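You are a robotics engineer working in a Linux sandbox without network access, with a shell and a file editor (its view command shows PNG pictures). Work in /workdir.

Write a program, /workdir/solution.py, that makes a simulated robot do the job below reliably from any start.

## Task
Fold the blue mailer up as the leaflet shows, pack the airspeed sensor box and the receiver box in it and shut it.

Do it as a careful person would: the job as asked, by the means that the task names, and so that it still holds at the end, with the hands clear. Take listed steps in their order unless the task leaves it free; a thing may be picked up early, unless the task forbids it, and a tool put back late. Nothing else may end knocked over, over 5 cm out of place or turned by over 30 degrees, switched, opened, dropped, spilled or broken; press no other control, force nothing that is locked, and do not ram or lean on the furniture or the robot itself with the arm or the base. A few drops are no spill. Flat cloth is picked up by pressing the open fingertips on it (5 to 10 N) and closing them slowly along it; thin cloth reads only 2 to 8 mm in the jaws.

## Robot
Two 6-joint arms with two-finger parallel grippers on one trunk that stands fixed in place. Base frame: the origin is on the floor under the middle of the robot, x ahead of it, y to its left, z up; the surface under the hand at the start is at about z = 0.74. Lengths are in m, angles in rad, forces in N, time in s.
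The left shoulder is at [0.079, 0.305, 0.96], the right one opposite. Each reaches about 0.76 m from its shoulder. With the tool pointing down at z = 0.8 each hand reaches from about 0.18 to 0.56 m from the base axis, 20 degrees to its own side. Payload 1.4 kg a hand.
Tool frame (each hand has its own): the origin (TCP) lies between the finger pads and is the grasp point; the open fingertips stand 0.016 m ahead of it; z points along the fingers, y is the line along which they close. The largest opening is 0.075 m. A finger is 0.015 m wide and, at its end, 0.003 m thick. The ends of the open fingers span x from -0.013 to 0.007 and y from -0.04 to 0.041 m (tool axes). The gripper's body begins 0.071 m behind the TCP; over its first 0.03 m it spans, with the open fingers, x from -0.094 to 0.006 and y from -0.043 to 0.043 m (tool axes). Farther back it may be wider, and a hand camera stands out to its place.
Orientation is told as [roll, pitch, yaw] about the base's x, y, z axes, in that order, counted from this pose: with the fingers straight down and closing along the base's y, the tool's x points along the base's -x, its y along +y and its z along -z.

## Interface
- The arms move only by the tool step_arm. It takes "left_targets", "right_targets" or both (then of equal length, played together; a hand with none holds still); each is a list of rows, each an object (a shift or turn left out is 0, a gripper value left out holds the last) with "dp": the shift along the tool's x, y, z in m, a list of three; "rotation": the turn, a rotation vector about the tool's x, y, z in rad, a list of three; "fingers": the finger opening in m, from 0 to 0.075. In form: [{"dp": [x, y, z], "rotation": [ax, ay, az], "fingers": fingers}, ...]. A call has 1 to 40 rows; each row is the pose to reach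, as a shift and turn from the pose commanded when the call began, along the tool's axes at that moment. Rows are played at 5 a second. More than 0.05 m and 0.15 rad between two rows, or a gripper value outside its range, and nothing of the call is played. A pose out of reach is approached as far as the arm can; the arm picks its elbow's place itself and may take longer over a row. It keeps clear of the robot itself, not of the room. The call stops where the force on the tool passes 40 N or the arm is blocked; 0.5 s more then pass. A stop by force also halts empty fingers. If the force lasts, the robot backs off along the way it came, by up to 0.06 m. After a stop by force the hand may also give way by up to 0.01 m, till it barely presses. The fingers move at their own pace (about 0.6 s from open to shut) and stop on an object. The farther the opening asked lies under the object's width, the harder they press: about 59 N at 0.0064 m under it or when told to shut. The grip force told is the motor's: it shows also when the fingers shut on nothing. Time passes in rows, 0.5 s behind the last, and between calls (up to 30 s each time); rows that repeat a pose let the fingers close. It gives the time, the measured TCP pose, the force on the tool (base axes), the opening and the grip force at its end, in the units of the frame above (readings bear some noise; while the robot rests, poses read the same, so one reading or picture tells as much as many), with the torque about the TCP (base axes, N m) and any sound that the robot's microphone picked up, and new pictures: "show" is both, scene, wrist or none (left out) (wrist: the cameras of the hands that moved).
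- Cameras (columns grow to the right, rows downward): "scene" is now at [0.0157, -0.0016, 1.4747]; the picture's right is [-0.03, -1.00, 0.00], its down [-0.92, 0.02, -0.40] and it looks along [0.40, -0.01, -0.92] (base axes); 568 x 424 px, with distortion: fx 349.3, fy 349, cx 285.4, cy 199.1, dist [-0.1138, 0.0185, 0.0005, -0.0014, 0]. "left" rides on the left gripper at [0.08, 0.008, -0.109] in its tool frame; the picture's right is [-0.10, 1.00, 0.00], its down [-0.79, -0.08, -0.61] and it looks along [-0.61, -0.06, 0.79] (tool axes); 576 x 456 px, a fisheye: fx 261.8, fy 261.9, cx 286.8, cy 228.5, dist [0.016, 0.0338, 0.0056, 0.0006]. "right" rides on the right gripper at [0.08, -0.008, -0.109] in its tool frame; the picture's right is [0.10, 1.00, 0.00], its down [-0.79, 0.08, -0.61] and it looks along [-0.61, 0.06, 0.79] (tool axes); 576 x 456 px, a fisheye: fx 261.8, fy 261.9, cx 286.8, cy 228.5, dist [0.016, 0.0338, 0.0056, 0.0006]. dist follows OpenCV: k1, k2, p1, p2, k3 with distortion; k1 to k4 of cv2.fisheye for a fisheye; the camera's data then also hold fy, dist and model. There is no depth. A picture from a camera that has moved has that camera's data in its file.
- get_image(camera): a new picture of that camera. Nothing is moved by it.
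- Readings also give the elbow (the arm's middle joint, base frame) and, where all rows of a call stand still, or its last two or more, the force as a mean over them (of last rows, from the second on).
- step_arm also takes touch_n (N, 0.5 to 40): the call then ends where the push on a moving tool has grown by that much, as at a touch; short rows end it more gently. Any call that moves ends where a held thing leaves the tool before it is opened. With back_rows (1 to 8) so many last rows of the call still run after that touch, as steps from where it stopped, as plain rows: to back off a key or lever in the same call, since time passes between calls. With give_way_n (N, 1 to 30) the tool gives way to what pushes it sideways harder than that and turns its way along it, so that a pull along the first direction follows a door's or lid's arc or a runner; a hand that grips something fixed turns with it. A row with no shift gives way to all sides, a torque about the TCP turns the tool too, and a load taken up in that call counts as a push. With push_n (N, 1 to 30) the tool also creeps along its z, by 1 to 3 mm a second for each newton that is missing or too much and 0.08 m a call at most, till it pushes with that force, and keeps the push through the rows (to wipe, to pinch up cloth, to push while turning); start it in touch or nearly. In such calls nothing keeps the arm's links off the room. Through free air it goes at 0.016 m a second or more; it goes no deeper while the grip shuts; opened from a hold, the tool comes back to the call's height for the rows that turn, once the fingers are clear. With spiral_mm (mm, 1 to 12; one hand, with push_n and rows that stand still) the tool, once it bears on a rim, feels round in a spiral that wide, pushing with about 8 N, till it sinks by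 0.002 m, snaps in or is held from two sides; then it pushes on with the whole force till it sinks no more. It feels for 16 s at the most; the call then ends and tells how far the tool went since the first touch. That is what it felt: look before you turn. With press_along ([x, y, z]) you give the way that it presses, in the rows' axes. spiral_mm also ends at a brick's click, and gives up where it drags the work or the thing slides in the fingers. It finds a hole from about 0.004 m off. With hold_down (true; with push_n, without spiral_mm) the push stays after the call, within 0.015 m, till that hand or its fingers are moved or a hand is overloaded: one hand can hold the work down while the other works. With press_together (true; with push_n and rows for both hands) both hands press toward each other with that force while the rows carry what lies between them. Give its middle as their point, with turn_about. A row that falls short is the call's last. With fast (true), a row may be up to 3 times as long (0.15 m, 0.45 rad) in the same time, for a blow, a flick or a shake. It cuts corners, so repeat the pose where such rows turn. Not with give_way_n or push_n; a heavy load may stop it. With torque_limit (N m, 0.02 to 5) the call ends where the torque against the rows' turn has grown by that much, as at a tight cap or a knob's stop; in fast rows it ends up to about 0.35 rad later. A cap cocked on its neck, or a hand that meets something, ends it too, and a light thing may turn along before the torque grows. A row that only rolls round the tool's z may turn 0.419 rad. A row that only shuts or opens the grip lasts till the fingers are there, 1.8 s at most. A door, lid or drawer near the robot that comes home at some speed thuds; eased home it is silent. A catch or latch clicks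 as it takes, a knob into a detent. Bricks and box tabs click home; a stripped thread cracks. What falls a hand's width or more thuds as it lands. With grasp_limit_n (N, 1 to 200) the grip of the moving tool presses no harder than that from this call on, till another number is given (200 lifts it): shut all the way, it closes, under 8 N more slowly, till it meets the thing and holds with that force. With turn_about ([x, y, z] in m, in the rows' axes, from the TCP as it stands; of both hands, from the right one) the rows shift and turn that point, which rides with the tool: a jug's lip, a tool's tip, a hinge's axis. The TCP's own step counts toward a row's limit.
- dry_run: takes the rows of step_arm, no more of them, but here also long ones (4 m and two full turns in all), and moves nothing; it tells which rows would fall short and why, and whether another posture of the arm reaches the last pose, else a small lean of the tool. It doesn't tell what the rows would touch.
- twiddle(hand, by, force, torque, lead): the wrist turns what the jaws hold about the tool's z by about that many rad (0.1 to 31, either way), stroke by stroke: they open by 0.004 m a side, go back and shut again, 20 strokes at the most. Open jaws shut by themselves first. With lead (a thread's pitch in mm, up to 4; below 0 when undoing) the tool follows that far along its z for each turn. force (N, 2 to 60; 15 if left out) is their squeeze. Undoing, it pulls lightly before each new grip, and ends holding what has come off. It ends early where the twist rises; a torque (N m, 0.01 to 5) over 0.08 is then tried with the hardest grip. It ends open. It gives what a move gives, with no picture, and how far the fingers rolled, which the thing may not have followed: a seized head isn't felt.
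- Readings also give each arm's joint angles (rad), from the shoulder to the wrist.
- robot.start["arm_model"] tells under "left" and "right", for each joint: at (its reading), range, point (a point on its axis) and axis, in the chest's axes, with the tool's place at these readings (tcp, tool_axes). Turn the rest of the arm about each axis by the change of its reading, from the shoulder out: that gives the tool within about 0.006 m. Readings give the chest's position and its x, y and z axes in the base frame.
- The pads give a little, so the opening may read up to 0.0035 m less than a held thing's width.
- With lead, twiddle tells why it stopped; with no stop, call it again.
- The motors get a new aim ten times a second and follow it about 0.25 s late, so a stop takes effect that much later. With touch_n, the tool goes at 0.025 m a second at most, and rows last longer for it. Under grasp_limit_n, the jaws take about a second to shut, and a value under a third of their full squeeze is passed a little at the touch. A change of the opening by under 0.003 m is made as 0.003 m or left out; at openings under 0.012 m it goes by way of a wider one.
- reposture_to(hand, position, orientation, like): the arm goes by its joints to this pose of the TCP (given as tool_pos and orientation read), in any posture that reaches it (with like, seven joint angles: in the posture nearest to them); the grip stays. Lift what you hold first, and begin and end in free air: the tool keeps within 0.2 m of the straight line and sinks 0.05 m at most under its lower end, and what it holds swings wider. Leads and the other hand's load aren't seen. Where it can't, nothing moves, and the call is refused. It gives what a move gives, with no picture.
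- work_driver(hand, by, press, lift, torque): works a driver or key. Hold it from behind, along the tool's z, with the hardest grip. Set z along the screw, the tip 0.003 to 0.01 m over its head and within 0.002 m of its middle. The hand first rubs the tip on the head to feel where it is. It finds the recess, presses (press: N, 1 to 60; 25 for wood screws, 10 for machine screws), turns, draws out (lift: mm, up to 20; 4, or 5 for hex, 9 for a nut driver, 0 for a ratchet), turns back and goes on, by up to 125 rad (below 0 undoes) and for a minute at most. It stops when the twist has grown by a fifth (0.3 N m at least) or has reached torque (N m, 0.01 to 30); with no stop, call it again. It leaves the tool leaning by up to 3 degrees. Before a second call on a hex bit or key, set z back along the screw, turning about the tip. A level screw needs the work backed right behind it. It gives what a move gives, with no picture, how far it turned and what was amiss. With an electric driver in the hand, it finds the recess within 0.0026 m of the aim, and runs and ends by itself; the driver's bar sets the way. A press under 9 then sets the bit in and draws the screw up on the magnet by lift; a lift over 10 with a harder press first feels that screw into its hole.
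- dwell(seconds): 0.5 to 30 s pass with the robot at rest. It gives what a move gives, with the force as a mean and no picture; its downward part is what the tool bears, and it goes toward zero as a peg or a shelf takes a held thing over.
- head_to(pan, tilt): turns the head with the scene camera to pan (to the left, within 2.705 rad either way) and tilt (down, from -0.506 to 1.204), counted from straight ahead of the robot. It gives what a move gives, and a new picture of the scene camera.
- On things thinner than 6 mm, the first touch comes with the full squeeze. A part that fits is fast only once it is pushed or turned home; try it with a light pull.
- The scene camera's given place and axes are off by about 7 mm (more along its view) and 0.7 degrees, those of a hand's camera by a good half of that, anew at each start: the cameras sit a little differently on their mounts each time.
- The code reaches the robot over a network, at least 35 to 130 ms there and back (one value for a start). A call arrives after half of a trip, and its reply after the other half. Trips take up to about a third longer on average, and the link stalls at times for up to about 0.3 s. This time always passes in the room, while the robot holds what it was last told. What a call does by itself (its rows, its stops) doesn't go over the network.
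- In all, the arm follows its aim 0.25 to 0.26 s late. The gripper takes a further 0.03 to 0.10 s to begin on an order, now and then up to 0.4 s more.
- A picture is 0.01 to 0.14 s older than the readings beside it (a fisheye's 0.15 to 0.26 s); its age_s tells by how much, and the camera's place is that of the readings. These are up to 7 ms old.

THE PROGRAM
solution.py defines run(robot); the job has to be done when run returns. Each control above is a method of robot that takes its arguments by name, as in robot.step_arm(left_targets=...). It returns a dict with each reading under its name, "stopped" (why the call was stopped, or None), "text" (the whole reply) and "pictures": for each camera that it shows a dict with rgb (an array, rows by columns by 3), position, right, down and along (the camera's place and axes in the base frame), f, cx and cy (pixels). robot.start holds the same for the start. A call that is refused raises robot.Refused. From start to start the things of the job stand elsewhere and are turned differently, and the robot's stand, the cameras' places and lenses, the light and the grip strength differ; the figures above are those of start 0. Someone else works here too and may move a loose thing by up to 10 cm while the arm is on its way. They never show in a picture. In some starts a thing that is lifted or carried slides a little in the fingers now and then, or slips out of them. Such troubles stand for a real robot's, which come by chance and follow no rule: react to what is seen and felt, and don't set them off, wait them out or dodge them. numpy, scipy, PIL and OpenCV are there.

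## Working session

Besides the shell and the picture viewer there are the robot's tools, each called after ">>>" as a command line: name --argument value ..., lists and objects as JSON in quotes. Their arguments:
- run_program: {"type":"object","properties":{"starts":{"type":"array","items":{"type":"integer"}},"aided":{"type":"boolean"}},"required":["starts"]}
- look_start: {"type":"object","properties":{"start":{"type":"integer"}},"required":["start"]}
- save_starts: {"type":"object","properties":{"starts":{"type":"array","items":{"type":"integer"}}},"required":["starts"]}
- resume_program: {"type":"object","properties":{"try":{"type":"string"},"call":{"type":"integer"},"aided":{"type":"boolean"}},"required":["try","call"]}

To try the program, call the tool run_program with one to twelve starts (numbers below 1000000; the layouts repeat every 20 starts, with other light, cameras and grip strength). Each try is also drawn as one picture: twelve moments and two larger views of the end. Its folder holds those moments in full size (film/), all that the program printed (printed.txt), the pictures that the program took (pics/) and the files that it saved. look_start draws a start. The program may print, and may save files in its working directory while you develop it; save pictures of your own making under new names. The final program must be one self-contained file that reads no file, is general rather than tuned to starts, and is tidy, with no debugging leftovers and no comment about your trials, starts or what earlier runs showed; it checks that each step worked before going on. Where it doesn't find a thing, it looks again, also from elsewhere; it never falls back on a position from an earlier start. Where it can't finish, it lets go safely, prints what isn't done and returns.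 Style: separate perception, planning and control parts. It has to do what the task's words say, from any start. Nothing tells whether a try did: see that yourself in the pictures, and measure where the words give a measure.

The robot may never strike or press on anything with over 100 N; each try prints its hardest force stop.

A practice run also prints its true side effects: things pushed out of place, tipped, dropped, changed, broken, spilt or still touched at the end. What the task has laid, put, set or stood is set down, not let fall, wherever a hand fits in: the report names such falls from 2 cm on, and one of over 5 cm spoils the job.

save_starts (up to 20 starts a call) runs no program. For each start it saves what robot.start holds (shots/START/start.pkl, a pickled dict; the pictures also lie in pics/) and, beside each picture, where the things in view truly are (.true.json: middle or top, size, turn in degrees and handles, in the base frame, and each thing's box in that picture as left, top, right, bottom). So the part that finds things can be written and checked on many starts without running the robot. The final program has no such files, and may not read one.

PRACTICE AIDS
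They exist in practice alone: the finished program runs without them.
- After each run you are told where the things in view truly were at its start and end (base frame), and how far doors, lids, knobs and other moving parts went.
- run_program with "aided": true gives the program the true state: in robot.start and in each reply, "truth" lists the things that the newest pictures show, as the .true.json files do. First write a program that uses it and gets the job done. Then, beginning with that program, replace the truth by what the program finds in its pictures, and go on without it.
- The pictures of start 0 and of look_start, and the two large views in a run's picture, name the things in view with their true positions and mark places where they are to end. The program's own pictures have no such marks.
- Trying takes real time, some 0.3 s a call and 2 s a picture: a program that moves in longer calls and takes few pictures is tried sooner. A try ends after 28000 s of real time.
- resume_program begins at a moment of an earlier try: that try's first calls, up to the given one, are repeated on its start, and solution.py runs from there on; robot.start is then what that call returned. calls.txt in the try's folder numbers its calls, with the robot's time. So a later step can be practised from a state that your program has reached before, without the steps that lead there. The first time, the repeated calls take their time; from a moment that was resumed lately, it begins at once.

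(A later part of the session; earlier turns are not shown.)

```bash
cd /workdir; cat src/p3_vision.py
```

```text
# ----------------------------------------------------------------------------------------
# Perception
# ----------------------------------------------------------------------------------------

JOINT_PLAY = vec(0.1, 0.12, 0.15, 0.3, 0.3, 0.3)      # scatter of the true joints from view to view
ERROR_SPREAD = vec(0.7, 0.7, 0.7, 3.5, 3.5, 3.5, 3, 3, 3, 0.4, 0.4, 0.4)
MOUNT_SPREAD = vec(3, 3, 3, 0.4, 0.4, 0.4)
TIP_MARK = vec(5.5, 1.5, 12.5)                         # the corner of a fingertip that the camera sees


class View:
    """One picture of a hand camera, with the arms as they stood."""

    def __init__(self, arms, hand, picture):
        self.arm, self.picture = arms[hand], picture
        self.joints, self.opening, self.play = self.arm.joints, self.arm.opening, np.zeros(6)
        axes = nearest_turn(np.transpose([picture["right"], picture["down"], picture["along"]]))
        self.on_tool = inv(self.arm.reading) @ frame(axes, 1000 * np.array(picture["position"]) - TABLE_HEIGHT * Z)
        self.stance = [(arm, arm.joints, arm.opening) for arm in arms.arm.values()]
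        red, green, blue = np.moveaxis(cv2.GaussianBlur(picture["rgb"].astype(np.float32), (0, 0), 0.7), 2, 0)
        self.contrast = blue - red
        self.blueness = (blue - red) / (blue + red + 10)
        self.yellowness = (green - blue) / (green + blue + 10)
        self.redness = (red - green) / (red + green + 10)
        self.brightness = (red + green + blue) / 3
        self.locate()
        self.mask_robot()

    def locate(self):
        """Places the camera by the arm's calibration."""
        arm = self.arm
        tool, points, axes = arm.chain.forward(self.joints + self.play)
        tips = TIP_MARK * [1, 0, 1]
        self.camera = tool @ hinge_frame(tips, arm.errors[9:], 1) @ self.on_tool @ frame(turn(arm.mount[3:]), arm.mount[:3])
        self.camera[2, 3] += arm.sag
        self.eye = self.camera[:3, 3]
        self.joint_twists = np.array([twist(point, axis) for point, axis in zip(points, axes)])
        zeroed, points, axes = arm.chain.forward(ZEROED_JOINTS)
        drifts = [slide(np.radians(np.cross(axis, zeroed[:3, 3] - point))) for point, axis in zip(points, axes)]
        self.error_twists = np.vstack([self.joint_twists - drifts, [slide(axis) for axis in (X, Y, Z)],
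                                       [twist(apply(tool, tips), axis) for axis in tool[:3, :3].T]])

    def project(self, points):
        x, y, z = np.moveaxis((points - self.eye) @ self.camera[:3, :3], -1, 0)
        radius = np.hypot(x, y) + 1e-9
        angle = np.minimum(np.arctan2(radius, z), 1.7)
        lens = self.picture
        scale = angle * np.polyval([*lens["dist"][3::-1], 1], angle ** 2) / radius
        return np.stack([lens["f"] * x * scale + lens["cx"], lens["fy"] * y * scale + lens["cy"]], -1)

    def mask_robot(self):
        """Marks the pixels that show neither the robot nor the lens's dark rim."""
        usable = np.zeros(self.brightness.shape, np.uint8)
        cv2.circle(usable, (int(self.picture["cx"]), int(self.picture["cy"])), 295, 1, -1)
        for arm, joints, opening in self.stance:
            tool = arm.chain.forward(joints)[0]
            parts = hand_parts(opening) + ([] if arm is self.arm else [block(55, 105, -25, 25, -145, -95)])
            for part in parts:
                cloud = np.vstack([part] + [(part + np.roll(part, k, 0)) / 2 for k in range(1, 5)])
                cloud = apply(tool, cloud)
                cloud = cloud[(cloud - self.eye) @ self.camera[:3, 2] > 0]
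                if len(cloud) > 2:
                    cv2.fillConvexPoly(usable, cv2.convexHull(np.int32(self.project(cloud))), 0)
        self.usable = cv2.erode(usable, np.ones((7, 7), np.uint8), borderValue=0).astype(np.float32)
        self.evidence = {}

    def share(self, colour):
        """For each pixel, from 0 to 1, whether it has that colour."""
        def ramp(values, low, high):
            return np.clip((values - low) / (high - low), 0, 1)

        if colour == "blue":
            return ramp(self.blueness, 0.1, 0.2)
        yellow = ramp(self.yellowness - 2.2 * self.redness, 0.0, 0.12) * ramp(self.yellowness, 0.15, 0.25)
        if colour == "yellow":
            return yellow
        if colour == "brown":
            return ramp(-self.blueness, 0.14, 0.22) * (1 - yellow)
        table = np.median(np.r_[self.blueness[self.blueness < -0.2], -0.3])
        return ramp(-np.abs(self.blueness - table - 0.28), -0.085, -0.055) * ramp(self.brightness, 35, 60)

    def agreement(self, colour, polygons):
        """Pixels of that colour under the polygons, less the others there."""
        if colour not in self.evidence:
            self.evidence[colour] = cv2.resize((2 * self.share(colour) - 1) * self.usable, None, fx=0.5, fy=0.5,
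                                               interpolation=cv2.INTER_AREA)
        cover = np.zeros(self.evidence[colour].shape, np.uint8)
        for polygon in polygons:
            cv2.fillPoly(cover, [np.int32(8 * polygon - 4)], 1, shift=4)
        return float((cover * self.evidence[colour]).sum())

    def sample(self, image, pixels):
        return map_coordinates(image, [pixels[..., 1], pixels[..., 0]], order=1)

    def expected_edges(self, mailer):
        """The points of the panels' edges that should show, their ways across and along the edge, their
        panels, and whether more blue lies beyond them, so that only the shade changes."""
        middle, outward, normal = mailer.edges()
        inside = self.sample(self.usable, self.project(middle)) > 0.99
        middle, outward, normal, owners, cut = (each[inside] for each in (middle, outward, normal, BLANK.owners, BLANK.cut))
        distance = norm(self.eye - middle, axis=1)
        sight, pixel = (self.eye - middle) / distance[:, None], distance / self.picture["f"]
        facing = (normal * sight).sum(1)
        face = normal * np.sign(facing)[:, None]
        along = np.cross(face, outward)
        across = np.cross(along, sight)
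        across /= norm(across, axis=1, keepdims=True) + 1e-9
        points = middle + CARD / 2 * np.where(cut[:, None], face, across)
        frames = np.array(list(mailer.frames.values()))
        before, _ = BLANK.first_met(frames, self.eye, points - 2 * pixel[:, None] * across)
        beyond, neighbour = BLANK.first_met(frames, self.eye, points + 3 * pixel[:, None] * across)
        free = (before > 1 - (3 + 3 / np.abs(facing).clip(0.2)) / distance) & (np.abs(facing) > 0.12)
        free &= beyond > 1 - np.where(cut, 4, 12) / distance
        shaded = np.isfinite(beyond) & ~(cut & (CARD * (outward * sight).sum(1) > 0.8 * pixel))
        stands_out = (np.abs((frames[neighbour, :3, 2] * normal).sum(1)) < 0.87) & (beyond > 1 + 2 / distance)
        keep = free & (~shaded | stands_out)
        points = np.where((shaded & ~cut)[:, None], middle, points)
        return [each[keep] for each in (points, across, along, owners, shaded)]

    def find_edges(self, mailer, reach):
        """For each expected edge point: how many pixels beyond it the nearest real edge lies (NaN for none),
        how it moves with a twist of its panel, that panel, and whether it is a mere change of shade."""
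        points, across, along, owners, shaded = self.expected_edges(mailer)
        pixels = self.project(points)
        slope = np.stack([self.project(points + 0.1 * axis) - pixels for axis in (X, Y, Z)], -1) / 0.1
        tangent = np.einsum("nij,nj->ni", slope, along)
        tangent /= norm(tangent, axis=1, keepdims=True) + 1e-9
        normal = tangent[:, ::-1] * [1, -1]
        normal *= np.sign(np.einsum("ni,nij,nj->n", normal, slope, across))[:, None]
        steps = np.arange(-reach - 3.0, reach + 3.5)
        lines = pixels[:, None] + steps[:, None] * normal[:, None]
        contrast = np.mean([self.sample(self.contrast, lines + way * tangent[:, None]) for way in (-1.5, 0, 1.5)], 0)
        blue, usable = self.sample(self.blueness, lines), self.sample(self.usable, lines)
        fall = contrast[:, :-2] - contrast[:, 2:]
        fall = np.where(shaded[:, None], np.abs(fall), fall)
        before, here, after = fall[:, 1:-3], fall[:, 2:-2], fall[:, 3:-1]
        inner, outer = blue[:, 1:-5], np.minimum(blue[:, 4:-2], blue[:, 5:-1])
        stronger = np.maximum(contrast[:, 1:-5], contrast[:, 5:-1])
        clear = np.where(shaded[:, None], here > 0.13 * stronger + 1.5, outer < 0.55 * inner)
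        found = (here >= before) & (here > after) & (inner > 0.15) & clear & (usable[:, 6:] > 0.99)
        where = np.where(found, steps[3:-3] + 0.5 * (after - before) / np.maximum(2 * here - before - after, 1e-6), np.inf)
        offsets = where[np.arange(len(where)), np.abs(where).argmin(1)] if len(where) else np.zeros(0)
        gradient = np.einsum("ni,nij->nj", normal, slope)
        return np.where(np.isfinite(offsets), offsets, np.nan), np.hstack([np.cross(points, gradient), gradient]), owners, shaded


def climb(score, values, steps, rounds=4):
    """Pattern search for the highest score, halving the steps from round to round."""
    values, best = np.array(values, float), score(values)
    for scale in 0.5 ** np.arange(rounds):
        for _ in range(12):
            before = best
            for step in np.diag(steps) * scale:
                for trial in (values + step, values - step):
                    if (result := score(trial)) > best:
                        values, best = trial, result
                        break
            if best == before:
                break
    return values, best


def largest_patch(mask):
    count, labels, stats, _ = cv2.connectedComponentsWithStats(mask.astype(np.uint8))
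    if count < 2:
        raise Trouble("nothing is to be seen where it is looked for")
    return labels == 1 + stats[1:, cv2.CC_STAT_AREA].argmax()


def mailer_agreement(views, mailer):
    faces = mailer.faces()
    points, splits = np.vstack(faces), np.cumsum([len(face) for face in faces])[:-1]
    return sum(view.agreement("blue", np.split(view.project(points), splits)) for view in views)


def fit_edges(views, mailer, spreads, reaches, calibrate=False, lift=0.01):
    """Fits the mailer's place, the creases named in `spreads` and, if asked, the arms' calibration.

    Returns the mailer and the share of its expected edges that was seen.
    """
    creases, first = list(spreads), mailer
    arms = list(dict.fromkeys(view.arm for view in views)) if calibrate else []
    spread = np.concatenate([[50, 50, 20, 1.5 * lift, lift, lift], list(spreads.values())] + [ERROR_SPREAD for _ in arms]
                            + [JOINT_PLAY for _ in views])
    arm_start = 6 + len(creases)
    view_start = arm_start + 12 * len(arms)
    values = np.concatenate([np.zeros(arm_start)] + [arm.errors for arm in arms]
                            + [view.play for view in views])
    for reach in reaches:
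        frames = mailer.frames
        middle, axes = mailer.pose[:3, 3], mailer.pose[:3, :3].T
        place_twists = np.array([slide(X), slide(Y), twist(middle, Z), slide(Z), twist(middle, axes[0]), twist(middle, axes[1])])
        rows, offsets, trust = [], [], []
        for number, view in enumerate(views):
            found, wrench, owners, shaded = view.find_edges(mailer, reach)
            jacobian = np.zeros((len(found), len(values)))
            jacobian[:, :6] = wrench @ place_twists.T
            for column, name in enumerate(creases, 6):
                hinge = twist(apply(frames[name], PANELS[name].pivot), frames[name][:3, :3] @ PANELS[name].axis)
                jacobian[:, column] = wrench @ hinge * np.isin(owners, [PANEL_NUMBER[n] for n in carried_by(name)])
            if calibrate:
                column = arm_start + 12 * arms.index(view.arm)
                jacobian[:, column:column + 12] = -wrench @ view.error_twists.T
            jacobian[:, view_start + 6 * number:][:, :6] = -wrench @ view.joint_twists.T
            rows.append(jacobian)
            offsets.append(found)
            trust.append(np.where(shaded, 0.3, 1))
        offsets = np.concatenate(offsets)
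        seen = ~np.isnan(offsets)
        jacobian, offsets, trust = np.vstack(rows)[seen], offsets[seen], np.concatenate(trust)[seen]
        scale, step = max(reach / 4, 0.7), np.zeros(len(values))
        for _ in range(5):
            weight = trust / (1 + ((offsets - jacobian @ step) / scale) ** 2) / (3 * scale) ** 2
            information = (jacobian.T * weight) @ jacobian + np.diag(spread ** -2.0)
            step = np.linalg.solve(information, (jacobian.T * weight) @ offsets - values / spread ** 2)
        values += step
        mailer = Mailer(first.place + values[:3], {**first.angles, **{
            name: first[name] + change for name, change in zip(creases, values[6:])}}, first.lift + values[3:6])
        for arm, part in zip(arms, values[arm_start:view_start].reshape(-1, 12)):
            arm.calibrate(part)
        for view, play in zip(views, values[view_start:].reshape(-1, 6)):
            view.play = play.copy()
            view.locate()
    return mailer, (np.abs(offsets - jacobian @ step) < 1.5).sum() / max(len(seen), 1)


def fit_mount(views):
    """Finds how one camera sits on its hand, from its open fingertips before changing backgrounds."""
    view, arm = views[0], views[0].arm
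    image = np.median([each.brightness + np.abs(each.contrast) for each in views], 0)
    marks = apply(arm.chain.forward(view.joints)[0],
                  [(TIP_MARK + view.opening / 2 * Y) * [1, sign, 1] for sign in (1, -1)])
    seen = []
    for corner in np.int32(view.project(marks)) - 30:
        patch = cv2.resize(image[corner[1]:, corner[0]:][:60, :60], None, fx=4, fy=4)
        dark = patch < (np.percentile(patch, 3) + np.median(patch[:160])) / 2
        seen.append(corner + (np.argwhere(largest_patch(dark))[:480, ::-1].mean(0) - 1.5) / 4)

    def misfit(mount):
        arm.mount = mount
        view.locate()
        return np.r_[(view.project(marks) - seen).ravel() / 0.4, mount / MOUNT_SPREAD]

    result = least_squares(misfit, np.zeros(6))
    arm.mount = result.x if result.cost < 20 else np.zeros(6)
    for each in views:
        each.locate()
    return result.cost < 20


class TableMap:
    """A grid over the table in reach, onto which views are laid."""
    STEP = 4.0
    CORNER = vec(100, -480)

    def __init__(self):
        self.cells = np.dstack(np.meshgrid(np.arange(100, 760, self.STEP), np.arange(-480, 480, self.STEP), indexing="ij"))

    def votes(self, views, colours, height, mailer=None):
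        """For each cell, the share of the views that show one of the colours at that height over it.

        A view has no vote where the robot or the mailer is in the way.
        """
        points = np.dstack([self.cells, np.full(self.cells.shape[:2], height)])
        total, count = 0, 0.02
        for view in views:
            pixels = view.project(points)
            weight = view.sample(view.usable, pixels) * ((view.eye[2] - height) / norm(view.eye - points, axis=2)) ** 2
            if mailer:
                along, _ = BLANK.first_met(np.array(list(mailer.frames.values())), view.eye, points.reshape(-1, 3))
                weight *= along.reshape(weight.shape) > 1
            total += weight * view.sample(np.minimum(sum(view.share(colour) for colour in colours), 1), pixels)
            count += weight
        return total / count

    def around(self, place, radius):
        return norm(self.cells - place[:2], axis=2) < radius

    def cover(self, outlines, margin=0):
        """The cells under the convex hulls of some point sets, and up to a margin around them."""
        mask = np.zeros(self.cells.shape[:2], np.uint8)
        for outline in outlines:
            corners = (np.asarray(outline)[:, :2] - self.CORNER) / self.STEP
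            cv2.fillConvexPoly(mask, cv2.convexHull(np.int32(16 * corners[:, ::-1])), 1, shift=4)
        return self.STEP * cv2.distanceTransform(1 - mask, cv2.DIST_L2, 5) <= margin


TABLE = TableMap()


def find_blank(views):
    """Finds the flat blank and, from its edges in all the views, calibrates both arms."""
    middle = TABLE.cells[largest_patch(TABLE.votes(views, ["blue"], CARD) > 0.6)].mean(0)
    guesses = [vec(*(middle - 55 * np.array(cos_sin(yaw))), yaw) for yaw in range(-180, 180, 15)]
    guess = max(guesses, key=lambda place: mailer_agreement(views[:6], Mailer(place)))
    place, _ = climb(lambda place: mailer_agreement(views, Mailer(place)), guess, [16, 16, 6], rounds=2)
    mailer, _ = fit_edges(views, Mailer(place), {}, (40, 30, 20, 14, 10, 6), calibrate=True)
    for view in views:
        view.mask_robot()
    return fit_edges(views, mailer, {}, (8, 5, 3, 3), calibrate=True)


def likeness(views, mailer):
    """How well the views bear the mailer out, by its edges and its colour."""
    edges = 0
    for view in views:
        offsets, _, _, shaded = view.find_edges(mailer, 3)
        edges += (np.nan_to_num(1 - (offsets / 4) ** 2) - np.where(shaded, 0.3, 0.45)).sum()
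    return edges + mailer_agreement(views, mailer) / 25


def follow_mailer(views, mailer, ranges, lift):
    """Finds the mailer again near its last place, with the named creases anywhere in their ranges."""
    spreads = {name: min((high - low) / 3, 15) for name, (low, high) in ranges.items()}
    for _ in range(3):
        angles = mailer.angles
        place, _ = climb(lambda place: mailer_agreement(views, Mailer(place, angles)), mailer.place, [24, 24, 8])
        fits = [fit_edges(views, Mailer(start, angles), spreads, (10, 6, 4), lift=lift)[0] for start in (mailer.place, place)]
        mailer = fitted = max(fits, key=lambda each: likeness(views, each))
        for name in sorted(ranges, key=PANEL_NUMBER.get):
            others = [mailer.folded({name: angle}) for angle in np.arange(*ranges[name], 4.0) if abs(angle - mailer[name]) > 5]
            mailer = max([mailer] + others, key=lambda each: likeness(views, each) + 4 * (each is mailer))
        if mailer is fitted:
            break
    return fit_edges(views, mailer, spreads, (4, 3), lift=lift)


def search_mailer(views, mailer, ranges, lift):
    """The same for a mailer that may be far from its last place."""
    shapes = [mailer] + [mailer.folded({name: angle}) for name in ("back", "lid") if name in ranges
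                         for angle in np.linspace(*ranges[name], 4)]
    guesses = [Mailer(mailer.place + (x, y, yaw), shape.angles) for shape in shapes
               for x in range(-120, 121, 40) for y in range(-120, 121, 40) for yaw in (-45, -20, 0, 20, 45)]
    guesses.sort(key=lambda guess: -mailer_agreement(views, guess))
    return max((follow_mailer(views, guess, ranges, lift) for guess in guesses[:3]), key=lambda fit: likeness(views, fit[0]))


def has_left(views, item):
    """Whether bare table shows where a box was."""
    grid = np.dstack(np.meshgrid(*[np.linspace(-0.4, 0.4, 9) * size for size in item.size[:2]], item.size[2])).reshape(-1, 3)
    points, box, table = apply(flat_frame(*item.place), grid), 0, 0
    for view in views:
        pixels = view.project(points)
        box += view.sample(view.share(item.colour) * view.usable, pixels).sum()
        table += view.sample(view.share("brown") * view.usable, pixels).sum()
    return table > 10 + 0.15 * box


def find_item(views, item, area=True, base=0.0, mailer=None):
    """The place of a box whose middle is in an area and whose foot is at the height `base`."""
    votes = TABLE.votes(views, [item.colour], base + item.size[2], mailer).astype(np.float32)
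    grid = np.dstack(np.meshgrid(*[TABLE.STEP * np.arange(-16, 17)] * 2, indexing="ij"))
    matches = []
    for yaw in range(0, 180, 10):
        local = grid @ turn(yaw * Z)[:2, :2]
        beyond = np.dstack([local, -local]) - np.tile(item.size[:2], 2) / 2
        outside = beyond.max(2)
        bands = [(beyond.argmax(2) == side) & (outside > 6) & (outside < 20) for side in range(4)]
        top, *sides = (cv2.filter2D(votes, -1, np.float32(area / area.sum())) for area in [outside < 0] + bands)
        match = (top - (np.mean(sides, 0) + np.max(sides, 0)) / 2) * area
        matches.append((match.max(), *TABLE.cells.reshape(-1, 2)[match.argmax()], yaw))
    quality, *guess = max(matches)
    if quality < 0.5:
        raise Trouble(f"the {item.name} is not to be seen")

    def agreement(place):
        corners = item.corners(place, base)
        return sum(view.agreement(item.colour, [cv2.convexHull(np.float32(view.project(corners)))]) for view in views)

    return climb(agreement, guess, [4, 4, 6])[0]


def find_clear_table(views, mailer, items):
    """The cells of the table that bear nothing, or just the mailer or a box."""
    bare = TABLE.votes(views, ["brown", "blue"], 0) > 0.5
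    bare |= TABLE.cover(mailer.faces(), 6) | TABLE.cover([item.corners(item.place) for item in items], 22)
    return largest_patch(cv2.morphologyEx(bare.astype(np.uint8), cv2.MORPH_OPEN, np.ones((9, 9), np.uint8)))
```

```bash
cd /workdir; cat src/p4_arms.py
```

```text
# ----------------------------------------------------------------------------------------
# Control
# ----------------------------------------------------------------------------------------

DRIVEN_JOINTS = [0, 1, 3, 4, 5, 6]
JOINT_STIFFNESS = vec(80, 80, 80, 12, 12, 10) * 1000 * np.pi / 180   # N mm per degree
JOINT_LAG = vec(0.12, 0.25, 0.25, 0.2, 0.18, 0.16)                   # by which friction holds a joint back
MOST_LEAD = 140.0, 23.5                                              # of command over tool, lest it count as blocked
READY_JOINTS = vec(15, 25, 100, 35, 80, 0)
ZEROED_JOINTS = vec(0, 53, 134, -6, 75, 1)                           # where the tool's read position is best
FINGER_END = 16.0


class Chain:
    """Kinematics of one arm in the table frame."""

    def __init__(self, start, hand):
        model = start["arm_model"][hand]
        chest = frame(nearest_turn(np.transpose(start["chest axes"])),
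                      1000 * np.array(start["chest position"]) - TABLE_HEIGHT * Z)
        self.reference = np.degrees(model["at"])[DRIVEN_JOINTS]
        self.points = apply(chest, 1000 * np.array(model["point"])[DRIVEN_JOINTS])
        axes = np.array(model["axis"])[DRIVEN_JOINTS] @ chest[:3, :3].T
        self.axes = axes / norm(axes, axis=1, keepdims=True)
        self.tool = chest @ frame(nearest_turn(np.transpose(model["tool_axes"])),
                                  1000 * np.array(model["tcp"]))
        self.low, self.high = np.degrees(model["range"])[DRIVEN_JOINTS].T

    def corrected(self, offsets, shift):
        """The chain that gives the true tool frame from joint readings with these offsets."""
        drift = self.forward(ZEROED_JOINTS + offsets)[0] - self.forward(ZEROED_JOINTS)[0]
        move, chain = frame(origin=shift - drift[:3, 3]), copy(self)
        chain.reference, chain.points, chain.tool = self.reference - offsets, apply(move, self.points), move @ self.tool
        return chain

    def forward(self, joints):
        """The tool frame, and a point and the direction of each joint axis."""
        link, points, axes = np.eye(4), [], []
        for point, axis, angle in zip(self.points, self.axes, joints - self.reference):
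            points.append(apply(link, point))
            axes.append(link[:3, :3] @ axis)
            link = link @ hinge_frame(point, axis, angle)
        return link @ self.tool, np.array(points), np.array(axes)

    def inverse(self, tool, joints, at=(0, 0, 0), margin=0.0):
        """Joints for a tool frame. Near a joint limit the tool leans so that its point `at` stays.

        Also returns how far that point misses and by how much the tool leans.
        """
        low, high = self.low + margin, self.high - margin
        low[2] += 2 * margin
        goal, weight = apply(tool, at), vec(1, 1, 1, 0.35, 0.35, 0.35)
        for _ in range(60):
            now, points, axes = self.forward(joints)
            point = apply(now, at)
            error = np.r_[goal - point, turn_vector(tool[:3, :3] @ now[:3, :3].T)]
            jacobian = np.vstack([np.radians(np.cross(axes, point - points)).T, axes.T])
            free = np.ones(6, bool)
            while True:
                moving = jacobian * weight[:, None] * free
                step = np.linalg.solve(moving.T @ moving + 1e-5 * np.eye(6), moving.T @ (error * weight))
                stuck = ((joints <= low) & (step < 0)) | ((joints >= high) & (step > 0))
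                if not stuck.any():
                    break
                free &= ~stuck
            step *= 15 / max(np.abs(step).max(), 15)
            before, joints = joints, np.clip(joints + step, low, high)
            if np.abs(joints - before).max() < 1e-3:
                break
        return joints, norm(error[:3]), norm(error[3:])


@dataclass
class Aim:
    """The tool's point `at` is to be at `point` and to exert `force` there."""
    point: np.ndarray
    attitude: np.ndarray
    opening: float = 0.0
    force: np.ndarray = field(default_factory=lambda: np.zeros(3))
    at: np.ndarray = field(default_factory=lambda: FINGER_END * Z)

    @property
    def tool(self):
        return frame(self.attitude, self.point - self.attitude @ self.at)

    def moved(self, transform):
        rotation = transform[:3, :3]
        return Aim(apply(transform, self.point), rotation @ self.attitude, self.opening,
                   rotation @ self.force, self.at)

    def for_hand(self, hand):
        flip = vec(1, SIGN[hand], 1)
        return Aim(self.point * flip, self.attitude * flip * flip[:, None], self.opening,
                   self.force * flip, self.at * flip)

    def pushing(self, *force):
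        return replace(self, force=vec(*force))

    def opened(self, opening):
        return replace(self, opening=opening)

    def shifted(self, *shift):
        """The same pose elsewhere, in free air."""
        return replace(self, point=self.point + shift, force=np.zeros(3))

    def landing(self):
        """Aims that come down gently on this one."""
        return [self.shifted(0, 0, height) for height in (20, 9, 5, 1)] + [self]

    def backed(self, distance):
        return self.shifted(*(-distance * self.attitude[:, 2]))

    def steps_to(self, goal, stride):
        """Evenly spaced aims from here to the goal."""
        start = apply(self.tool, goal.at)
        swing = turn_vector(self.attitude.T @ goal.attitude)
        count = 1 + int(max(norm(goal.point - start) / stride, norm(swing) / max(0.21 * stride, 2),
                            norm((goal.tool - self.tool)[:3, 3]) / 35, norm(goal.force - self.force) / 3))
        return [Aim(start + t * (goal.point - start), self.attitude @ turn(t * swing),
                    self.opening + t * (goal.opening - self.opening),
                    self.force + t * (goal.force - self.force), goal.at)
                for t in np.arange(1, count + 1) / count]


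def attitude(yaw=0, roll=0, pitch=0):
    """Yaw swings the camera from the robot's side outward, roll leans the hand outward
    (at yaw 90 away from the robot) and pitch lowers the camera."""
    return turn(-yaw * Z) @ turn(-roll * X) @ turn(-pitch * Y) @ FINGERS_DOWN


def aim(x, y, z, yaw=0, roll=0, pitch=0, opening=0.0):
    return Aim(vec(x, y, z), attitude(yaw, roll, pitch), opening)


@dataclass
class Row:
    """An aim, the joints for it and the way they last turned, and the frame to command."""
    aim: Aim
    joints: np.ndarray
    heading: np.ndarray
    command: np.ndarray

    def split_to(self, row):
        """The next row, with more before it if it is too far for one."""
        step = inv(self.command) @ row.command
        shift, swing = step[:3, 3], turn_vector(step[:3, :3])
        count = 1 + int(max(norm(shift) / 48, norm(swing) / 8.4))
        return [replace(row, command=self.command @ frame(turn(t * swing), t * shift))
                for t in np.arange(1, count + 1) / count]


class Arm:
    """What is known of one arm: its last command, its readings and their errors."""

    def __init__(self, start, hand):
        self.hand, self.read_chain = hand, Chain(start, hand)
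        self.mount = np.zeros(6)          # shift and turn of the camera on its mount
        self.sag = 0.0                    # how much lower the fingers are felt to be than the camera tells
        self.calibrate(np.zeros(12))
        self.note(start)
        self.anchor(self.opening)
        self.adrift = False               # whether the robot's command may differ from the last row

    def calibrate(self, errors):
        """Errors: of the six joint readings, of the arm's place and of the camera's turn about the fingertips."""
        self.errors = errors.copy()
        self.chain = self.read_chain.corrected(errors[:6], errors[6:9] - self.sag * Z)

    def note(self, reply):
        hand = self.hand
        self.reading = frame(Rotation.from_euler("xyz", reply[hand + "_orientation"]).as_matrix() @ FINGERS_DOWN,
                             1000 * np.array(reply[hand + "_tool_pos"]) - TABLE_HEIGHT * Z)
        rough = np.degrees(reply[hand + "_joint angles"])[DRIVEN_JOINTS]
        self.joints = self.read_chain.inverse(self.reading, rough, margin=-3)[0]
        self.opening = 1000 * reply[hand + "_gripper_width"]

    def anchor(self, opening):
        """Takes the place where the arm is for the one that it was told."""
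        tool = self.tool
        here = Aim(apply(tool, FINGER_END * Z), tool[:3, :3], opening)
        self.last, self.adrift = Row(here, self.joints, np.zeros(6), self.reading), True

    def restate(self):
        """Brings the last aim in line with a new calibration."""
        tool = self.chain.forward(self.last.joints)[0]
        self.last.aim = replace(self.aim, point=apply(tool, self.aim.at), attitude=tool[:3, :3])

    @property
    def tool(self):
        return self.chain.forward(self.joints)[0]

    @property
    def aim(self):
        return self.last.aim

    @property
    def miss(self):
        return apply(self.tool, self.aim.at) - self.aim.point

    @property
    def softness(self):
        """By how many mm the aimed point gives way to each N."""
        tool, points, axes = self.chain.forward(self.joints)
        levers = np.cross(axes, apply(tool, self.aim.at) - points)
        return levers.T * np.radians(1 / JOINT_STIFFNESS) @ levers + 0.8 * np.eye(3)

    def reaches(self, goal, lean=3):
        _, miss, leaning = self.chain.inverse(goal.tool, READY_JOINTS, goal.at, margin=6)
        return miss < 2 and leaning < lean

    def plan(self, aims, stride):
        """Rows that take the soft joints through the aims, against their friction and the forces."""
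        rows = [self.last]
        for goal in aims:
            for step in rows[-1].aim.steps_to(goal, stride):
                joints, miss, lean = self.chain.inverse(step.tool, rows[-1].joints, step.at, margin=6)
                if miss > 5 or lean > 25:
                    raise Trouble(f"a place is out of the {self.hand} arm's reach")
                tool, points, axes = self.chain.forward(joints)
                torque = np.cross(axes, apply(tool, step.at) - points) @ step.force
                heading = np.clip(rows[-1].heading + 2 * (joints - rows[-1].joints), -1, 1)
                lead = torque / JOINT_STIFFNESS
                lead /= max(1, norm(np.radians(lead) @ np.cross(axes, tool[:3, 3] - points)) / MOST_LEAD[0],
                            norm(lead @ axes) / MOST_LEAD[1])
                told = np.clip(joints + lead + heading * JOINT_LAG, self.chain.low + 1, self.chain.high - 1)
                rows += rows[-1].split_to(Row(step, joints, heading, self.read_chain.forward(told)[0]))
        return rows[1:]


class Arms:
    """Plays aims, given in the table frame, on both arms."""

    def __init__(self, robot):
        self.robot = robot
        self.arm = {hand: Arm(robot.start, hand) for hand in HANDS}
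        self.clicks = 0

    def __getitem__(self, hand):
        return self.arm[hand]

    def call(self, control, **options):
        try:
            reply = getattr(self.robot, control)(**options)
        except self.robot.Refused as refusal:
            raise Trouble(f"refused: {refusal}") from refusal
        if control != "get_image":
            for arm in self.arm.values():
                arm.note(reply)
        self.clicks += sum(line.count("click") for line in reply["text"].splitlines() if "heard" in line)
        return reply

    def picture(self, hand):
        return self.call("get_image", camera=hand)["pictures"][hand]

    def wait(self, seconds):
        self.call("dwell", seconds=seconds)

    def play(self, paths, stride=30, rest=1, holding=False, **options):
        """Moves each named hand through its aims and rests for some rows.

        Unless the hand is `holding` something, it goes on when a thing leaves its fingers.
        """
        plans = {hand: self[hand].plan(aims, stride) for hand, aims in paths.items()}
        count = max(map(len, plans.values())) + rest
        plans = {hand: plan + plan[-1:] * (count - len(plan)) for hand, plan in plans.items()}
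        while count:
            reply = self.send({hand: plan[:40] for hand, plan in plans.items()}, **options)
            done, stop = min(count, 40), reply["stopped"] or ("out of reach" in reply["text"] and "a row fell short")
            if stop:
                for hand in plans:
                    self[hand].anchor(self[hand].aim.opening if holding else self[hand].opening)
                if holding or "held thing" not in stop:
                    raise Trouble(stop)
                done = min(int(re.search(r"row (\d+)", stop).group(1)), done) - 1
                ways = {hand: self[hand].last.split_to(plan[done]) for hand, plan in plans.items()}
                longest = max(map(len, ways.values()))
                plans = {hand: way + way[-1:] * (longest - len(way)) + plans[hand][done + 1:]
                         for hand, way in ways.items()}
            else:
                plans = {hand: plan[done:] for hand, plan in plans.items()}
            count = max(map(len, plans.values()))

    def track(self, hand, aims, limit, mask=np.eye(3), **options):
        """Goes from aim to aim, adding up to `limit` to their force as the hand is found to lag."""
        arm, extra = self[hand], np.zeros(3)
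        for goal, part in zip(aims, np.broadcast_to(mask, (len(aims), 3, 3))):
            self.play({hand: [replace(goal, force=goal.force + part @ extra)]}, rest=0, **options)
            extra = part @ extra - 0.7 * np.linalg.pinv(part @ arm.softness @ part, 1e-3) @ arm.miss
            extra *= limit / max(norm(extra), limit)

    def send(self, plans, **options):
        for hand, plan in plans.items():
            origin = inv(self[hand].last.command)
            steps = [(origin @ row.command, row.aim.opening) for row in plan]
            options[hand + "_targets"] = [
                dict(dp=(step[:3, 3] / 1000).tolist(), rotation=np.radians(turn_vector(step[:3, :3])).tolist(),
                     fingers=float(np.clip(opening, 0, 75)) / 1000) for step, opening in steps]
        reply = self.call("step_arm", show="none", **options)
        for hand, plan in plans.items():
            self[hand].last = plan[-1]
        return reply

    def resync(self, hand):
        """Tells the arm its last command outright; rows are relative and lose it at a stop."""
        command = self[hand].last.command
        self.call("reposture_to", hand=hand, position=((command[:3, 3] + TABLE_HEIGHT * Z) / 1000).tolist(),
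                  orientation=Rotation.from_matrix(command[:3, :3] @ FINGERS_DOWN).as_euler("xyz").tolist(),
                  like=np.insert(np.radians(self[hand].last.joints), 2, 0).tolist())
        self[hand].adrift = False
```

```bash
cd /workdir; cat src/p5_plans.py
```

```text
# ----------------------------------------------------------------------------------------
# Planning: the use of the table
# ----------------------------------------------------------------------------------------

GRASP_PITCH, GRASP_HEIGHT = 27.0, 5.0
WORK_X, WING_YAW, GRIP_X = 409.0, 5.0, 188.0


def choose_places(clear):
    """Where the blank is to lie while its wing is picked up, and where it is to be folded."""
    x, y = TABLE.cells[:, 0, 0], TABLE.cells[0, :, 1]
    lane = y[largest_patch(clear[(x > 340) & (x < 470)].mean(0, keepdims=True) > 0.75)[0]]
    middle = min(lane.max() - 320, max(lane.min() + 290, 0))
    depth = x[clear[:, np.abs(y - middle - 20) < 90].mean(1) > 0.8]
    ahead = min(max(depth.min() + 40, 268), depth.max() - 296)
    return vec(np.clip(ahead, 250, 290), middle, WING_YAW), vec(WORK_X, middle, 0)


def drag_zone(start, goal):
    """The cells that the flat blank passes over."""
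    return TABLE.cover([face for t in np.linspace(-0.05, 1.15, 13)
                        for face in Mailer(start + t * (goal - start)).faces()], 10)


def flat_zone(place):
    """The cells that the flat blank and the hand at its wing need."""
    return TABLE.cover([apply(flat_frame(*place), block(*bounds, 0, 0))
                        for bounds in ((-130, 298, -152, 152), (140, 250, 0, 215), (-70, 70, -238, 238))])


def work_zone(place):
    """The cells that the mailer and the hands low beside it need while it is folded."""
    return TABLE.cover([apply(flat_frame(*place), block(*bounds, 0, 0))
                        for bounds in ((-150, 90, -238, 238), (-70, 60, -310, 310))])


def grasp(hand, place, height):
    """The aim, in the table frame, that takes a box across its long sides."""
    yaw = (-SIGN[hand] * place[2] + 88) % 180 - 88
    return aim(-9, 0, height, 0, 0, GRASP_PITCH).moved(flat_frame(*place[:2], -SIGN[hand] * yaw))


def grasped_place(jaws):
    """The place of the box that is held at such an aim."""
    along = -jaws.attitude[:2, 0] / norm(jaws.attitude[:2, 0])
    return np.r_[jaws.point[:2] + 9 * along, np.degrees(np.arctan2(along[1], along[0]))]


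def choose_hand(arms, place, lean=12):
    """The nearer of the hands that can take a box there, or None."""
    hands = HANDS if place[1] > 0 else HANDS[::-1]
    return next((hand for hand in hands if arms[hand].reaches(grasp(hand, place, 3), lean)), None)


def choose_spot(arms, item, clear, zone):
    """The nearest place on the clear table and out of the zone that a box can be set down at."""
    hand, spots = choose_hand(arms, item.place), []
    for yaw in (0, -90 * SIGN.get(hand, 0)):
        def fitting(cells, margins):
            size = np.int32((item.size[:2] + margins) / TABLE.STEP) | 1
            return cv2.erode(cells.astype(np.uint8), np.ones(size[::-1] if yaw else size, np.uint8)) > 0

        spots += [(norm(cell - item.place[:2]) + abs(yaw) / 3, *cell, yaw)
                  for cell in TABLE.cells[fitting(clear, (24, 36)) & fitting(~zone, (6, 6))]]
    for _, *spot in sorted(spots)[::5]:
        if hand and spot[0] > 230 and arms[hand].reaches(grasp(hand, spot, 3)):
            return np.array(spot)
    return None


# ----------------------------------------------------------------------------------------
# Planning: motions of the left hand in the mailer frame
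# ----------------------------------------------------------------------------------------

SURVEY = [aim(*pose, opening=75) for pose in (
    (330, 170, 220, 0, 10, 15), (400, 190, 200, 45, 0, 25), (430, 150, 160, 90, 0, 25),
    (350, 115, 110, 90, -20, 30), (380, 130, 90, 20, 30, 10), (430, 140, 100, 10, 55, 10),
    (370, 130, 80, -15, 55, 10), (390, 110, 100, 0, 0, 27), (430, 220, 130, 0, 15, 0),
    (300, 230, 170, 20, 20, 25))]
LOOKOUT = aim(-70, 165, 140, 45, 10, 25, opening=75)
BESIDE_EARS = aim(0, 190, 100, 20, 42, 10)
OTHER_LOOKOUTS = [aim(*pose, opening=75) for pose in (
    (-75, 110, 165, 15, 0, 15), (-20, 270, 170, 20, 10, 15), (70, 280, 150, 0, 10, 20), (-60, 250, 190, 60, 10, 25))]

# Where one hand presses the mailer down while the other works.
HOLD_LID = aim(170, 50, CARD, 90, -12, 25).pushing(0, 0, -18)
HOLD_FLAT_FLOOR = aim(0, 50, CARD, 90, -8, 33).pushing(0, 0, -14)
HOLD_FRONT_WALL = aim(-84, 45, CARD, 90, -14, 25).pushing(0, 0, -14)
HOLD_SIDE_FLAP = aim(0, 185, CARD, 0, 15, 0).pushing(0, 0, -14)
HOLD_FLOOR_BACK = aim(18, 36, CARD, 90, -10, 34).pushing(0, 0, -24)
HOLD_FLOOR = aim(5, 42, CARD, 90, -10, 22).pushing(0, 0, -22)
HOLD_FLOOR_FRONT = aim(-10, 35, CARD, 90, -8, 12).pushing(0, 0, -20)


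def crease_force(angle, length, lever):
    """The push on a panel that holds its crease at that angle."""
    return 0.75 * length * np.radians(min(angle, 11 + 0.445 * (angle - 11))) / lever


def on_panel(name, angles, point, push, lean, at, opening=0.0):
    """An aim at a point of the flat blank, folded by the angles, pushing the way that its panel folds."""
    placed = panel_frames(angles)[name]
    return Aim(apply(placed, point), attitude(*lean), opening, push * placed[:3, 2], vec(*at))


def dragging(start, goal, flat):
    """Aims in the table frame that press a fingertip on the mailer and take it from place to place."""
    count = 1 + int(max(abs(goal - start) / [25, 25, 10]))
    spot = (95, 75, CARD) if flat else (0, 180, CARD)
    points = [apply(flat_frame(*place), spot) for place in np.linspace(start, goal, count + 1)]
    way = (points[-1] - points[-2]) / (norm(points[-1] - points[-2]) + 0.5)
    points.append(points[-1] + (8 + 0.08 * norm(points[-1] - points[0])) * way)
    return [Aim(point, attitude(0, 12, np.interp(point[0], [320, 560], [0, 25])), force=4.8 * way - 6 * Z)
            for point in points]


@dataclass
class Pry:
    """Lifts a flat flap by its cut edge: the outer finger pushes it towards its crease and up."""
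    x: float
    edge: float
    length: float
    top: float
    push: float
    opening: float
    last_roll: float

    def at(self, out, height, inward=0, up=0):
        roll = np.interp(-out, [4, 30], [5, self.last_roll])
        return Aim(vec(self.x, self.edge + out, height), attitude(0, roll, 0), self.opening,
                   vec(0, -inward, up), vec(0, self.opening / 2, FINGER_END))

    def hover(self):
        return self.at(12, 30)

    def touch(self):
        return [self.at(*values) for values in (
            (12, 12), (9, 4), (8, 0, 0, -2), (8, 0, 0, -3), (0, 0, 4, -3), (0, 0, 6, -4),
            (0, 0, self.push, -4), (0, 0, self.push, -4))]

    def lift(self, out, height):
        """From where the finger has met the edge."""
        path = []
        for angle in np.linspace(0, self.top, 2 + int(np.radians(self.top) * self.length / 9))[1:]:
            cos, sin = cos_sin(angle)
            end = out + self.length * (cos - 1), height + self.length * sin
            path.append(self.at(*end, self.push * cos, 1.7 - 0.6 * self.push * sin))
        return path + [self.at(end[0] + 4, end[1]), self.at(16, end[1]), self.at(16, end[1] + 25)]


PRY_WING = Pry(x=186, edge=WING_END, length=54, top=38, push=8, opening=75, last_roll=5)
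PRY_SIDE = Pry(x=-6, edge=INNER_END, length=62, top=62, push=10, opening=50, last_roll=24)


def on_wing(back, wing, y=109, z=CARD / 2, yaw=14, opening=0.0, finger=0.0, lid=0.0):
    """The jaws about the lid's wing; `finger` is the tool's y that is placed."""
    jaws = replace(aim(GRIP_X, y, z, yaw, 90, 0, opening), at=vec(0, finger, FINGER_END))
    return jaws.moved(panel_frames({"back": back, "lid": lid, "left wing": wing})["left wing"])


def scooping_wing(y, z, down=0):
    return replace(on_wing(0, 43, yaw=0, opening=24, finger=12), point=vec(GRIP_X, y, z)).pushing(0, 0, -down)


def carrying_wing(grip, back, wing, push=1.0, down=0.0):
    """The back wall is turned by way of the lid and its wing, pinched at x = grip.

    What a push downward does to the wall is taken off the push sideways.
    """
    cos, sin = cos_sin(back)
    force = push * crease_force(back, 180, WALL_HEIGHT)
    top = on_panel("back", {"back": back}, (LID_X, 100, CARD / 2), force, (), Z)
    if down:
        top = top.pushing(-max(force + down * cos, 0) / sin, 0, -down)
    tool = frame(origin=(grip - GRIP_X) * vec(cos, 0, sin)) @ on_wing(back, wing).tool
    return replace(top, attitude=tool[:3, :3], at=apply(inv(tool), top.point))


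def tilting(grip, front, back, wing):
    """The same with the front wall held on the table, so that the floor rises about it."""
    return carrying_wing(grip, back, wing, 0).moved(inv(panel_frames({"front": front})["front"]))


def at_front_edge(front, depth, gap=0):
    """Shut fingers against the front wall's edge, their end some depth under it."""
    force = 0 if gap else crease_force(front, 180, 63)
    edge = on_panel("front", {"front": front}, (-WALL_X - WALL_HEIGHT, 27, 0), force, (90, -22, 34), (3, 0, FINGER_END))
    return replace(edge, point=edge.point - (gap + 1, 0, depth), force=edge.force + (0 if gap else X))


def on_front_wall(front, push=1.0, pitch=46):
    return on_panel("front", {"front": front}, (-WALL_X - 52, 26, -2), push * crease_force(front, 180, 52),
                    (90, -22, pitch), (3, 0, FINGER_END))


def astride_front_wall(front):
    """The jaws about the front wall, from above."""
    return on_panel("front", {"front": front}, (-WALL_X - 42, 20, CARD / 2), 0, (90, front - 90, 22), FINGER_END * Z)


def sweeping_side(angle, way):
    """The side of the fingertip that meets a panel that is swept over, by the panel's angle."""
    return -2.5 + way * np.interp(angle, [50, 120], [5.5, -5.5]), 0, FINGER_END


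def on_ear(wall, wall_angle, ear, yaw, height, push=1.0, gap=0, roll=62):
    way = 1 if wall == "back" else -1
    return on_panel(f"left {wall} ear", {wall: wall_angle, f"left {wall} ear": ear},
                    (way * (WALL_X + height), EAR_Y + 41, -gap), push * crease_force(ear, 57, 41),
                    (yaw, roll, 5), sweeping_side(ear, way))


def folding_ear(wall, wall_angle):
    """Aims beside the flat ear, then round to well past square, and back out.

    The finger pushes low and rises as it goes, so that the wall does not tip and ground the ear.
    """
    yaws = (-3, -3, -5, -8, -15, -24, -28, -30) if wall == "back" else (-5, -5, -5, -5, -5, -5, -5, -3)
    fold = [on_ear(wall, np.interp(ear, [90, 150], [wall_angle, 72]), ear, yaw, height, 1, 0 if ear else 20, roll)
            for ear, yaw, height, roll in zip((0, 15, 40, 65, 90, 112, 133, 157 if wall == "back" else 153), yaws,
                                              (11, 11, 13, 14, 15, 14, 13, 13), (48, 50, 55, 60, 62, 62, 62, 62))]
    yaw = -25 if wall == "back" else -8
    leave = [on_ear(wall, 74, 122, yaw, 10, roll=60), on_ear(wall, 74, 100, yaw, 8, 0.5, roll=58),
             aim(0, 125, 18, yaw, 58, 5), aim(0, 175, 30, -5, 50, 5)]
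    return [fold[0].shifted(0, 40, 12), fold[0].shifted(0, 20, 2)] + fold, leave


def straightening(wall):
    """Aims that push a leaning wall past upright, from its end."""
    way, yaw = (1, 4) if wall == "back" else (-1, -8)
    before, pushed, after = (
        on_panel(wall, {wall: angle}, (way * (WALL_X + 34), 82, -gap), push, (yaw, 66, 5), sweeping_side(0, way))
        for angle, gap, push in ((69, 12, 0), (97, 0, 1), (80, 8, 0)))
    return [before.shifted(0, 60, 20), before, pushed, after, after.shifted(0, 60, 20)]


SIDE_X = -20.0


def side_angles(outer, top, inner):
    return {"left outer": outer, "left top": top, "left inner": inner}


def scooping_side(y, z, down=0):
    return Aim(vec(0, y, z), attitude(0, 52, 15), 0, -down * Z, vec(3, 2, FINGER_END))


def under_side(outer, top, inner):
    """The inner finger lifts the side flap by the back of its inner wall, opening as it goes."""
    x, roll, pitch, opening = (np.interp(outer, (20, 42, 64, 84), values) for values in (
        (0, 0.37 * SIDE_X, 0.73 * SIDE_X, SIDE_X), (52, 56, 58, 58), (15, 20, 22, 22), (0, 0, 30, 70)))
    return on_panel("left inner", side_angles(outer, top, inner), (x, INNER_Y + 42, -1),
                    0.7, (0, roll, pitch), (2, -opening / 2 - 1, FINGER_END), opening)


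def round_side(outer, top, inner, height):
    """The inner finger rolls the inner wall over while the outer one backs the outer wall."""
    angles = side_angles(outer, top, inner)
    finger = on_panel("left inner", angles, (SIDE_X, INNER_Y + 42, -0.5), 0, (), Z)
    _, out, up = on_panel("left outer", angles, (0, SIDE_Y + height, 0), 0, (), Z).point - finger.point
    opening = np.hypot(out, up)
    return Aim(finger.point, attitude(0, np.degrees(np.arctan2(-up, out)), 19), opening,
               vec(0, -1, -1 - (inner > 80)), vec(2, -opening / 2, FINGER_END))


def raising_side(outer):
    return [under_side(*angles) for angles in ((42, 8, 20), (64, 9, 22), (84, 10, 24)) if angles[0] > outer]


def rolling_side(bend):
    return [round_side(87, top, inner, height) for top, inner, height in (
        (16, 48, 44), (18, 72, 40), (18, 95, 36), (20, 115, 32), (22, 128, 30)) if top + inner > bend]


def astride_side(z, opening, y=90, down=0):
    return Aim(vec(SIDE_X, y, z), attitude(0, 0, 16), opening, -down * Z, vec(2, 0, FINGER_END))


def over_side(z, down=0):
    return Aim(vec(SIDE_X, 88, z), attitude(0, 0, 14), 0, -down * Z, vec(2, 0, FINGER_END))


def behind_wing(wing, push=1.0, gap=0, roll=65):
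    """The fingertip behind the standing lid's wing; pushed back, the lid leans as far as it can."""
    yaw = np.interp(wing, (20, 45, 70, 92, 115, 135, 152), (0, -2, -7, -15, -24, -30, -34))
    lever, lid = np.interp(wing, (20, 70), (42, 35)), np.interp(wing, (80, 115), (-1, -5))
    return on_panel("left wing", {"back": 88.5, "lid": lid, "left wing": wing}, (184, WING_Y + lever, -gap),
                    push * max(crease_force(wing, 100, lever), 1.2), (yaw, roll, 5), sweeping_side(wing, 1))


def folding_wing(wing):
    """Aims to the back of the wing, then round to well past square, and back out."""
    start = behind_wing(wing, 0, gap=16, roll=55)
    fold = [behind_wing(angle) for angle in (20, 45, 70, 92, 115, 135, 152, 167) if angle > wing + 5]
    leave = [behind_wing(*values) for values in ((135, 0.5), (105, 0.2), (80, 0))]
    return [aim(10, 170, 140, 10, 55, 5), start.shifted(0, 28, 15), start], fold, leave + [aim(-10, 150, 130, 0, 60, 5)]


def beside_mailer(x):
    return aim(min(x, 130), 250, 95, 0, 0, GRASP_PITCH)


def packing():
    """Aims that bring a box in over the front wall and between the wings, and the one that sets it down."""
    jaws = aim(-7, 27, CARD + GRASP_HEIGHT + 2, 0, -7, GRASP_PITCH)
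    return [jaws.shifted(-65, 150, 88), jaws.shifted(-65, 0, 88), jaws.shifted(0, 0, 88), jaws]


def on_tuck(tuck, lid, opening=0.0, down=0):
    """The jaws about the tuck flap, from above its corner."""
    placed = panel_frames({"back": 89, "lid": lid, "tuck": tuck})["tuck"]
    return Aim(apply(placed, (TUCK_X + 42, 48, CARD / 2)), placed[:3, :3] @ turn(90 * Y) @ attitude(90, 0, 52),
               opening, -down * Z, (FINGER_END - 8) * Z)


def astride_lid(lid, tuck, lever, down, roll=None, opening=None, gap=0):
    """The near fingertip on the tuck flap; the far one as far from their crease on the lid, unless told."""
    frames = panel_frames({"back": 89.3, "lid": lid, "tuck": tuck})
    near = apply(frames["tuck"], (TUCK_X + lever, 10, -gap))
    ahead, _, up = apply(frames["lid"], (TUCK_X - lever, 10, -gap)) - near
    if roll is None:
        roll, opening = np.degrees(np.arctan2(-up, ahead)), np.hypot(ahead, up)
    return Aim(near, attitude(90, roll, 32), opening, -down * Z, vec(2, -opening / 2, FINGER_END))


def on_lid(lid, roll, opening, down=0, gap=0):
    """The far fingertip on the lid."""
    point = apply(panel_frames({"back": 89.3, "lid": lid})["lid"], (TUCK_X - 45, 10, -gap))
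    return Aim(point, attitude(90, roll, 32), opening, -down * Z, vec(2, opening / 2, FINGER_END))


def shutting(first_lid, first_tuck):
    """One quick move: the tuck flap is bent under, led in behind the front wall and the lid pressed home."""
    start = astride_lid(first_lid + 1, first_tuck, 50, 0, -8 - first_lid, 60, gap=8)
    bend = [astride_lid(first_lid + lid, tuck, 50, down, roll - first_lid, opening) for lid, tuck, down, roll, opening in (
        (1, 55, 0, 0, 60), (4, 75, 1.5, 4, 60), (8, 97, 2.5, 8, 60), (12, 120, 2.5, 14, 56)) if tuck > first_tuck]
    lead = [astride_lid(lid, 124, lever, down) for lid, lever, down in (
        (15, 48, 2.5), (30, 47, 2), (45, 46, 2), (57, 45, 2), (65, 45, 2)) if lid > first_lid + 12]
    press = [on_lid(*values) for values in (
        (67, -25, 46, 2), (70, -10, 52, 2), (78, 5, 52, 2), (88, 10, 40, 3), (90, 10, 40, 6))]
    return [aim(-50, 90, 245, 90, -20, 35, 60), start.shifted(-10, 10, 20), start], bend + lead + press
```

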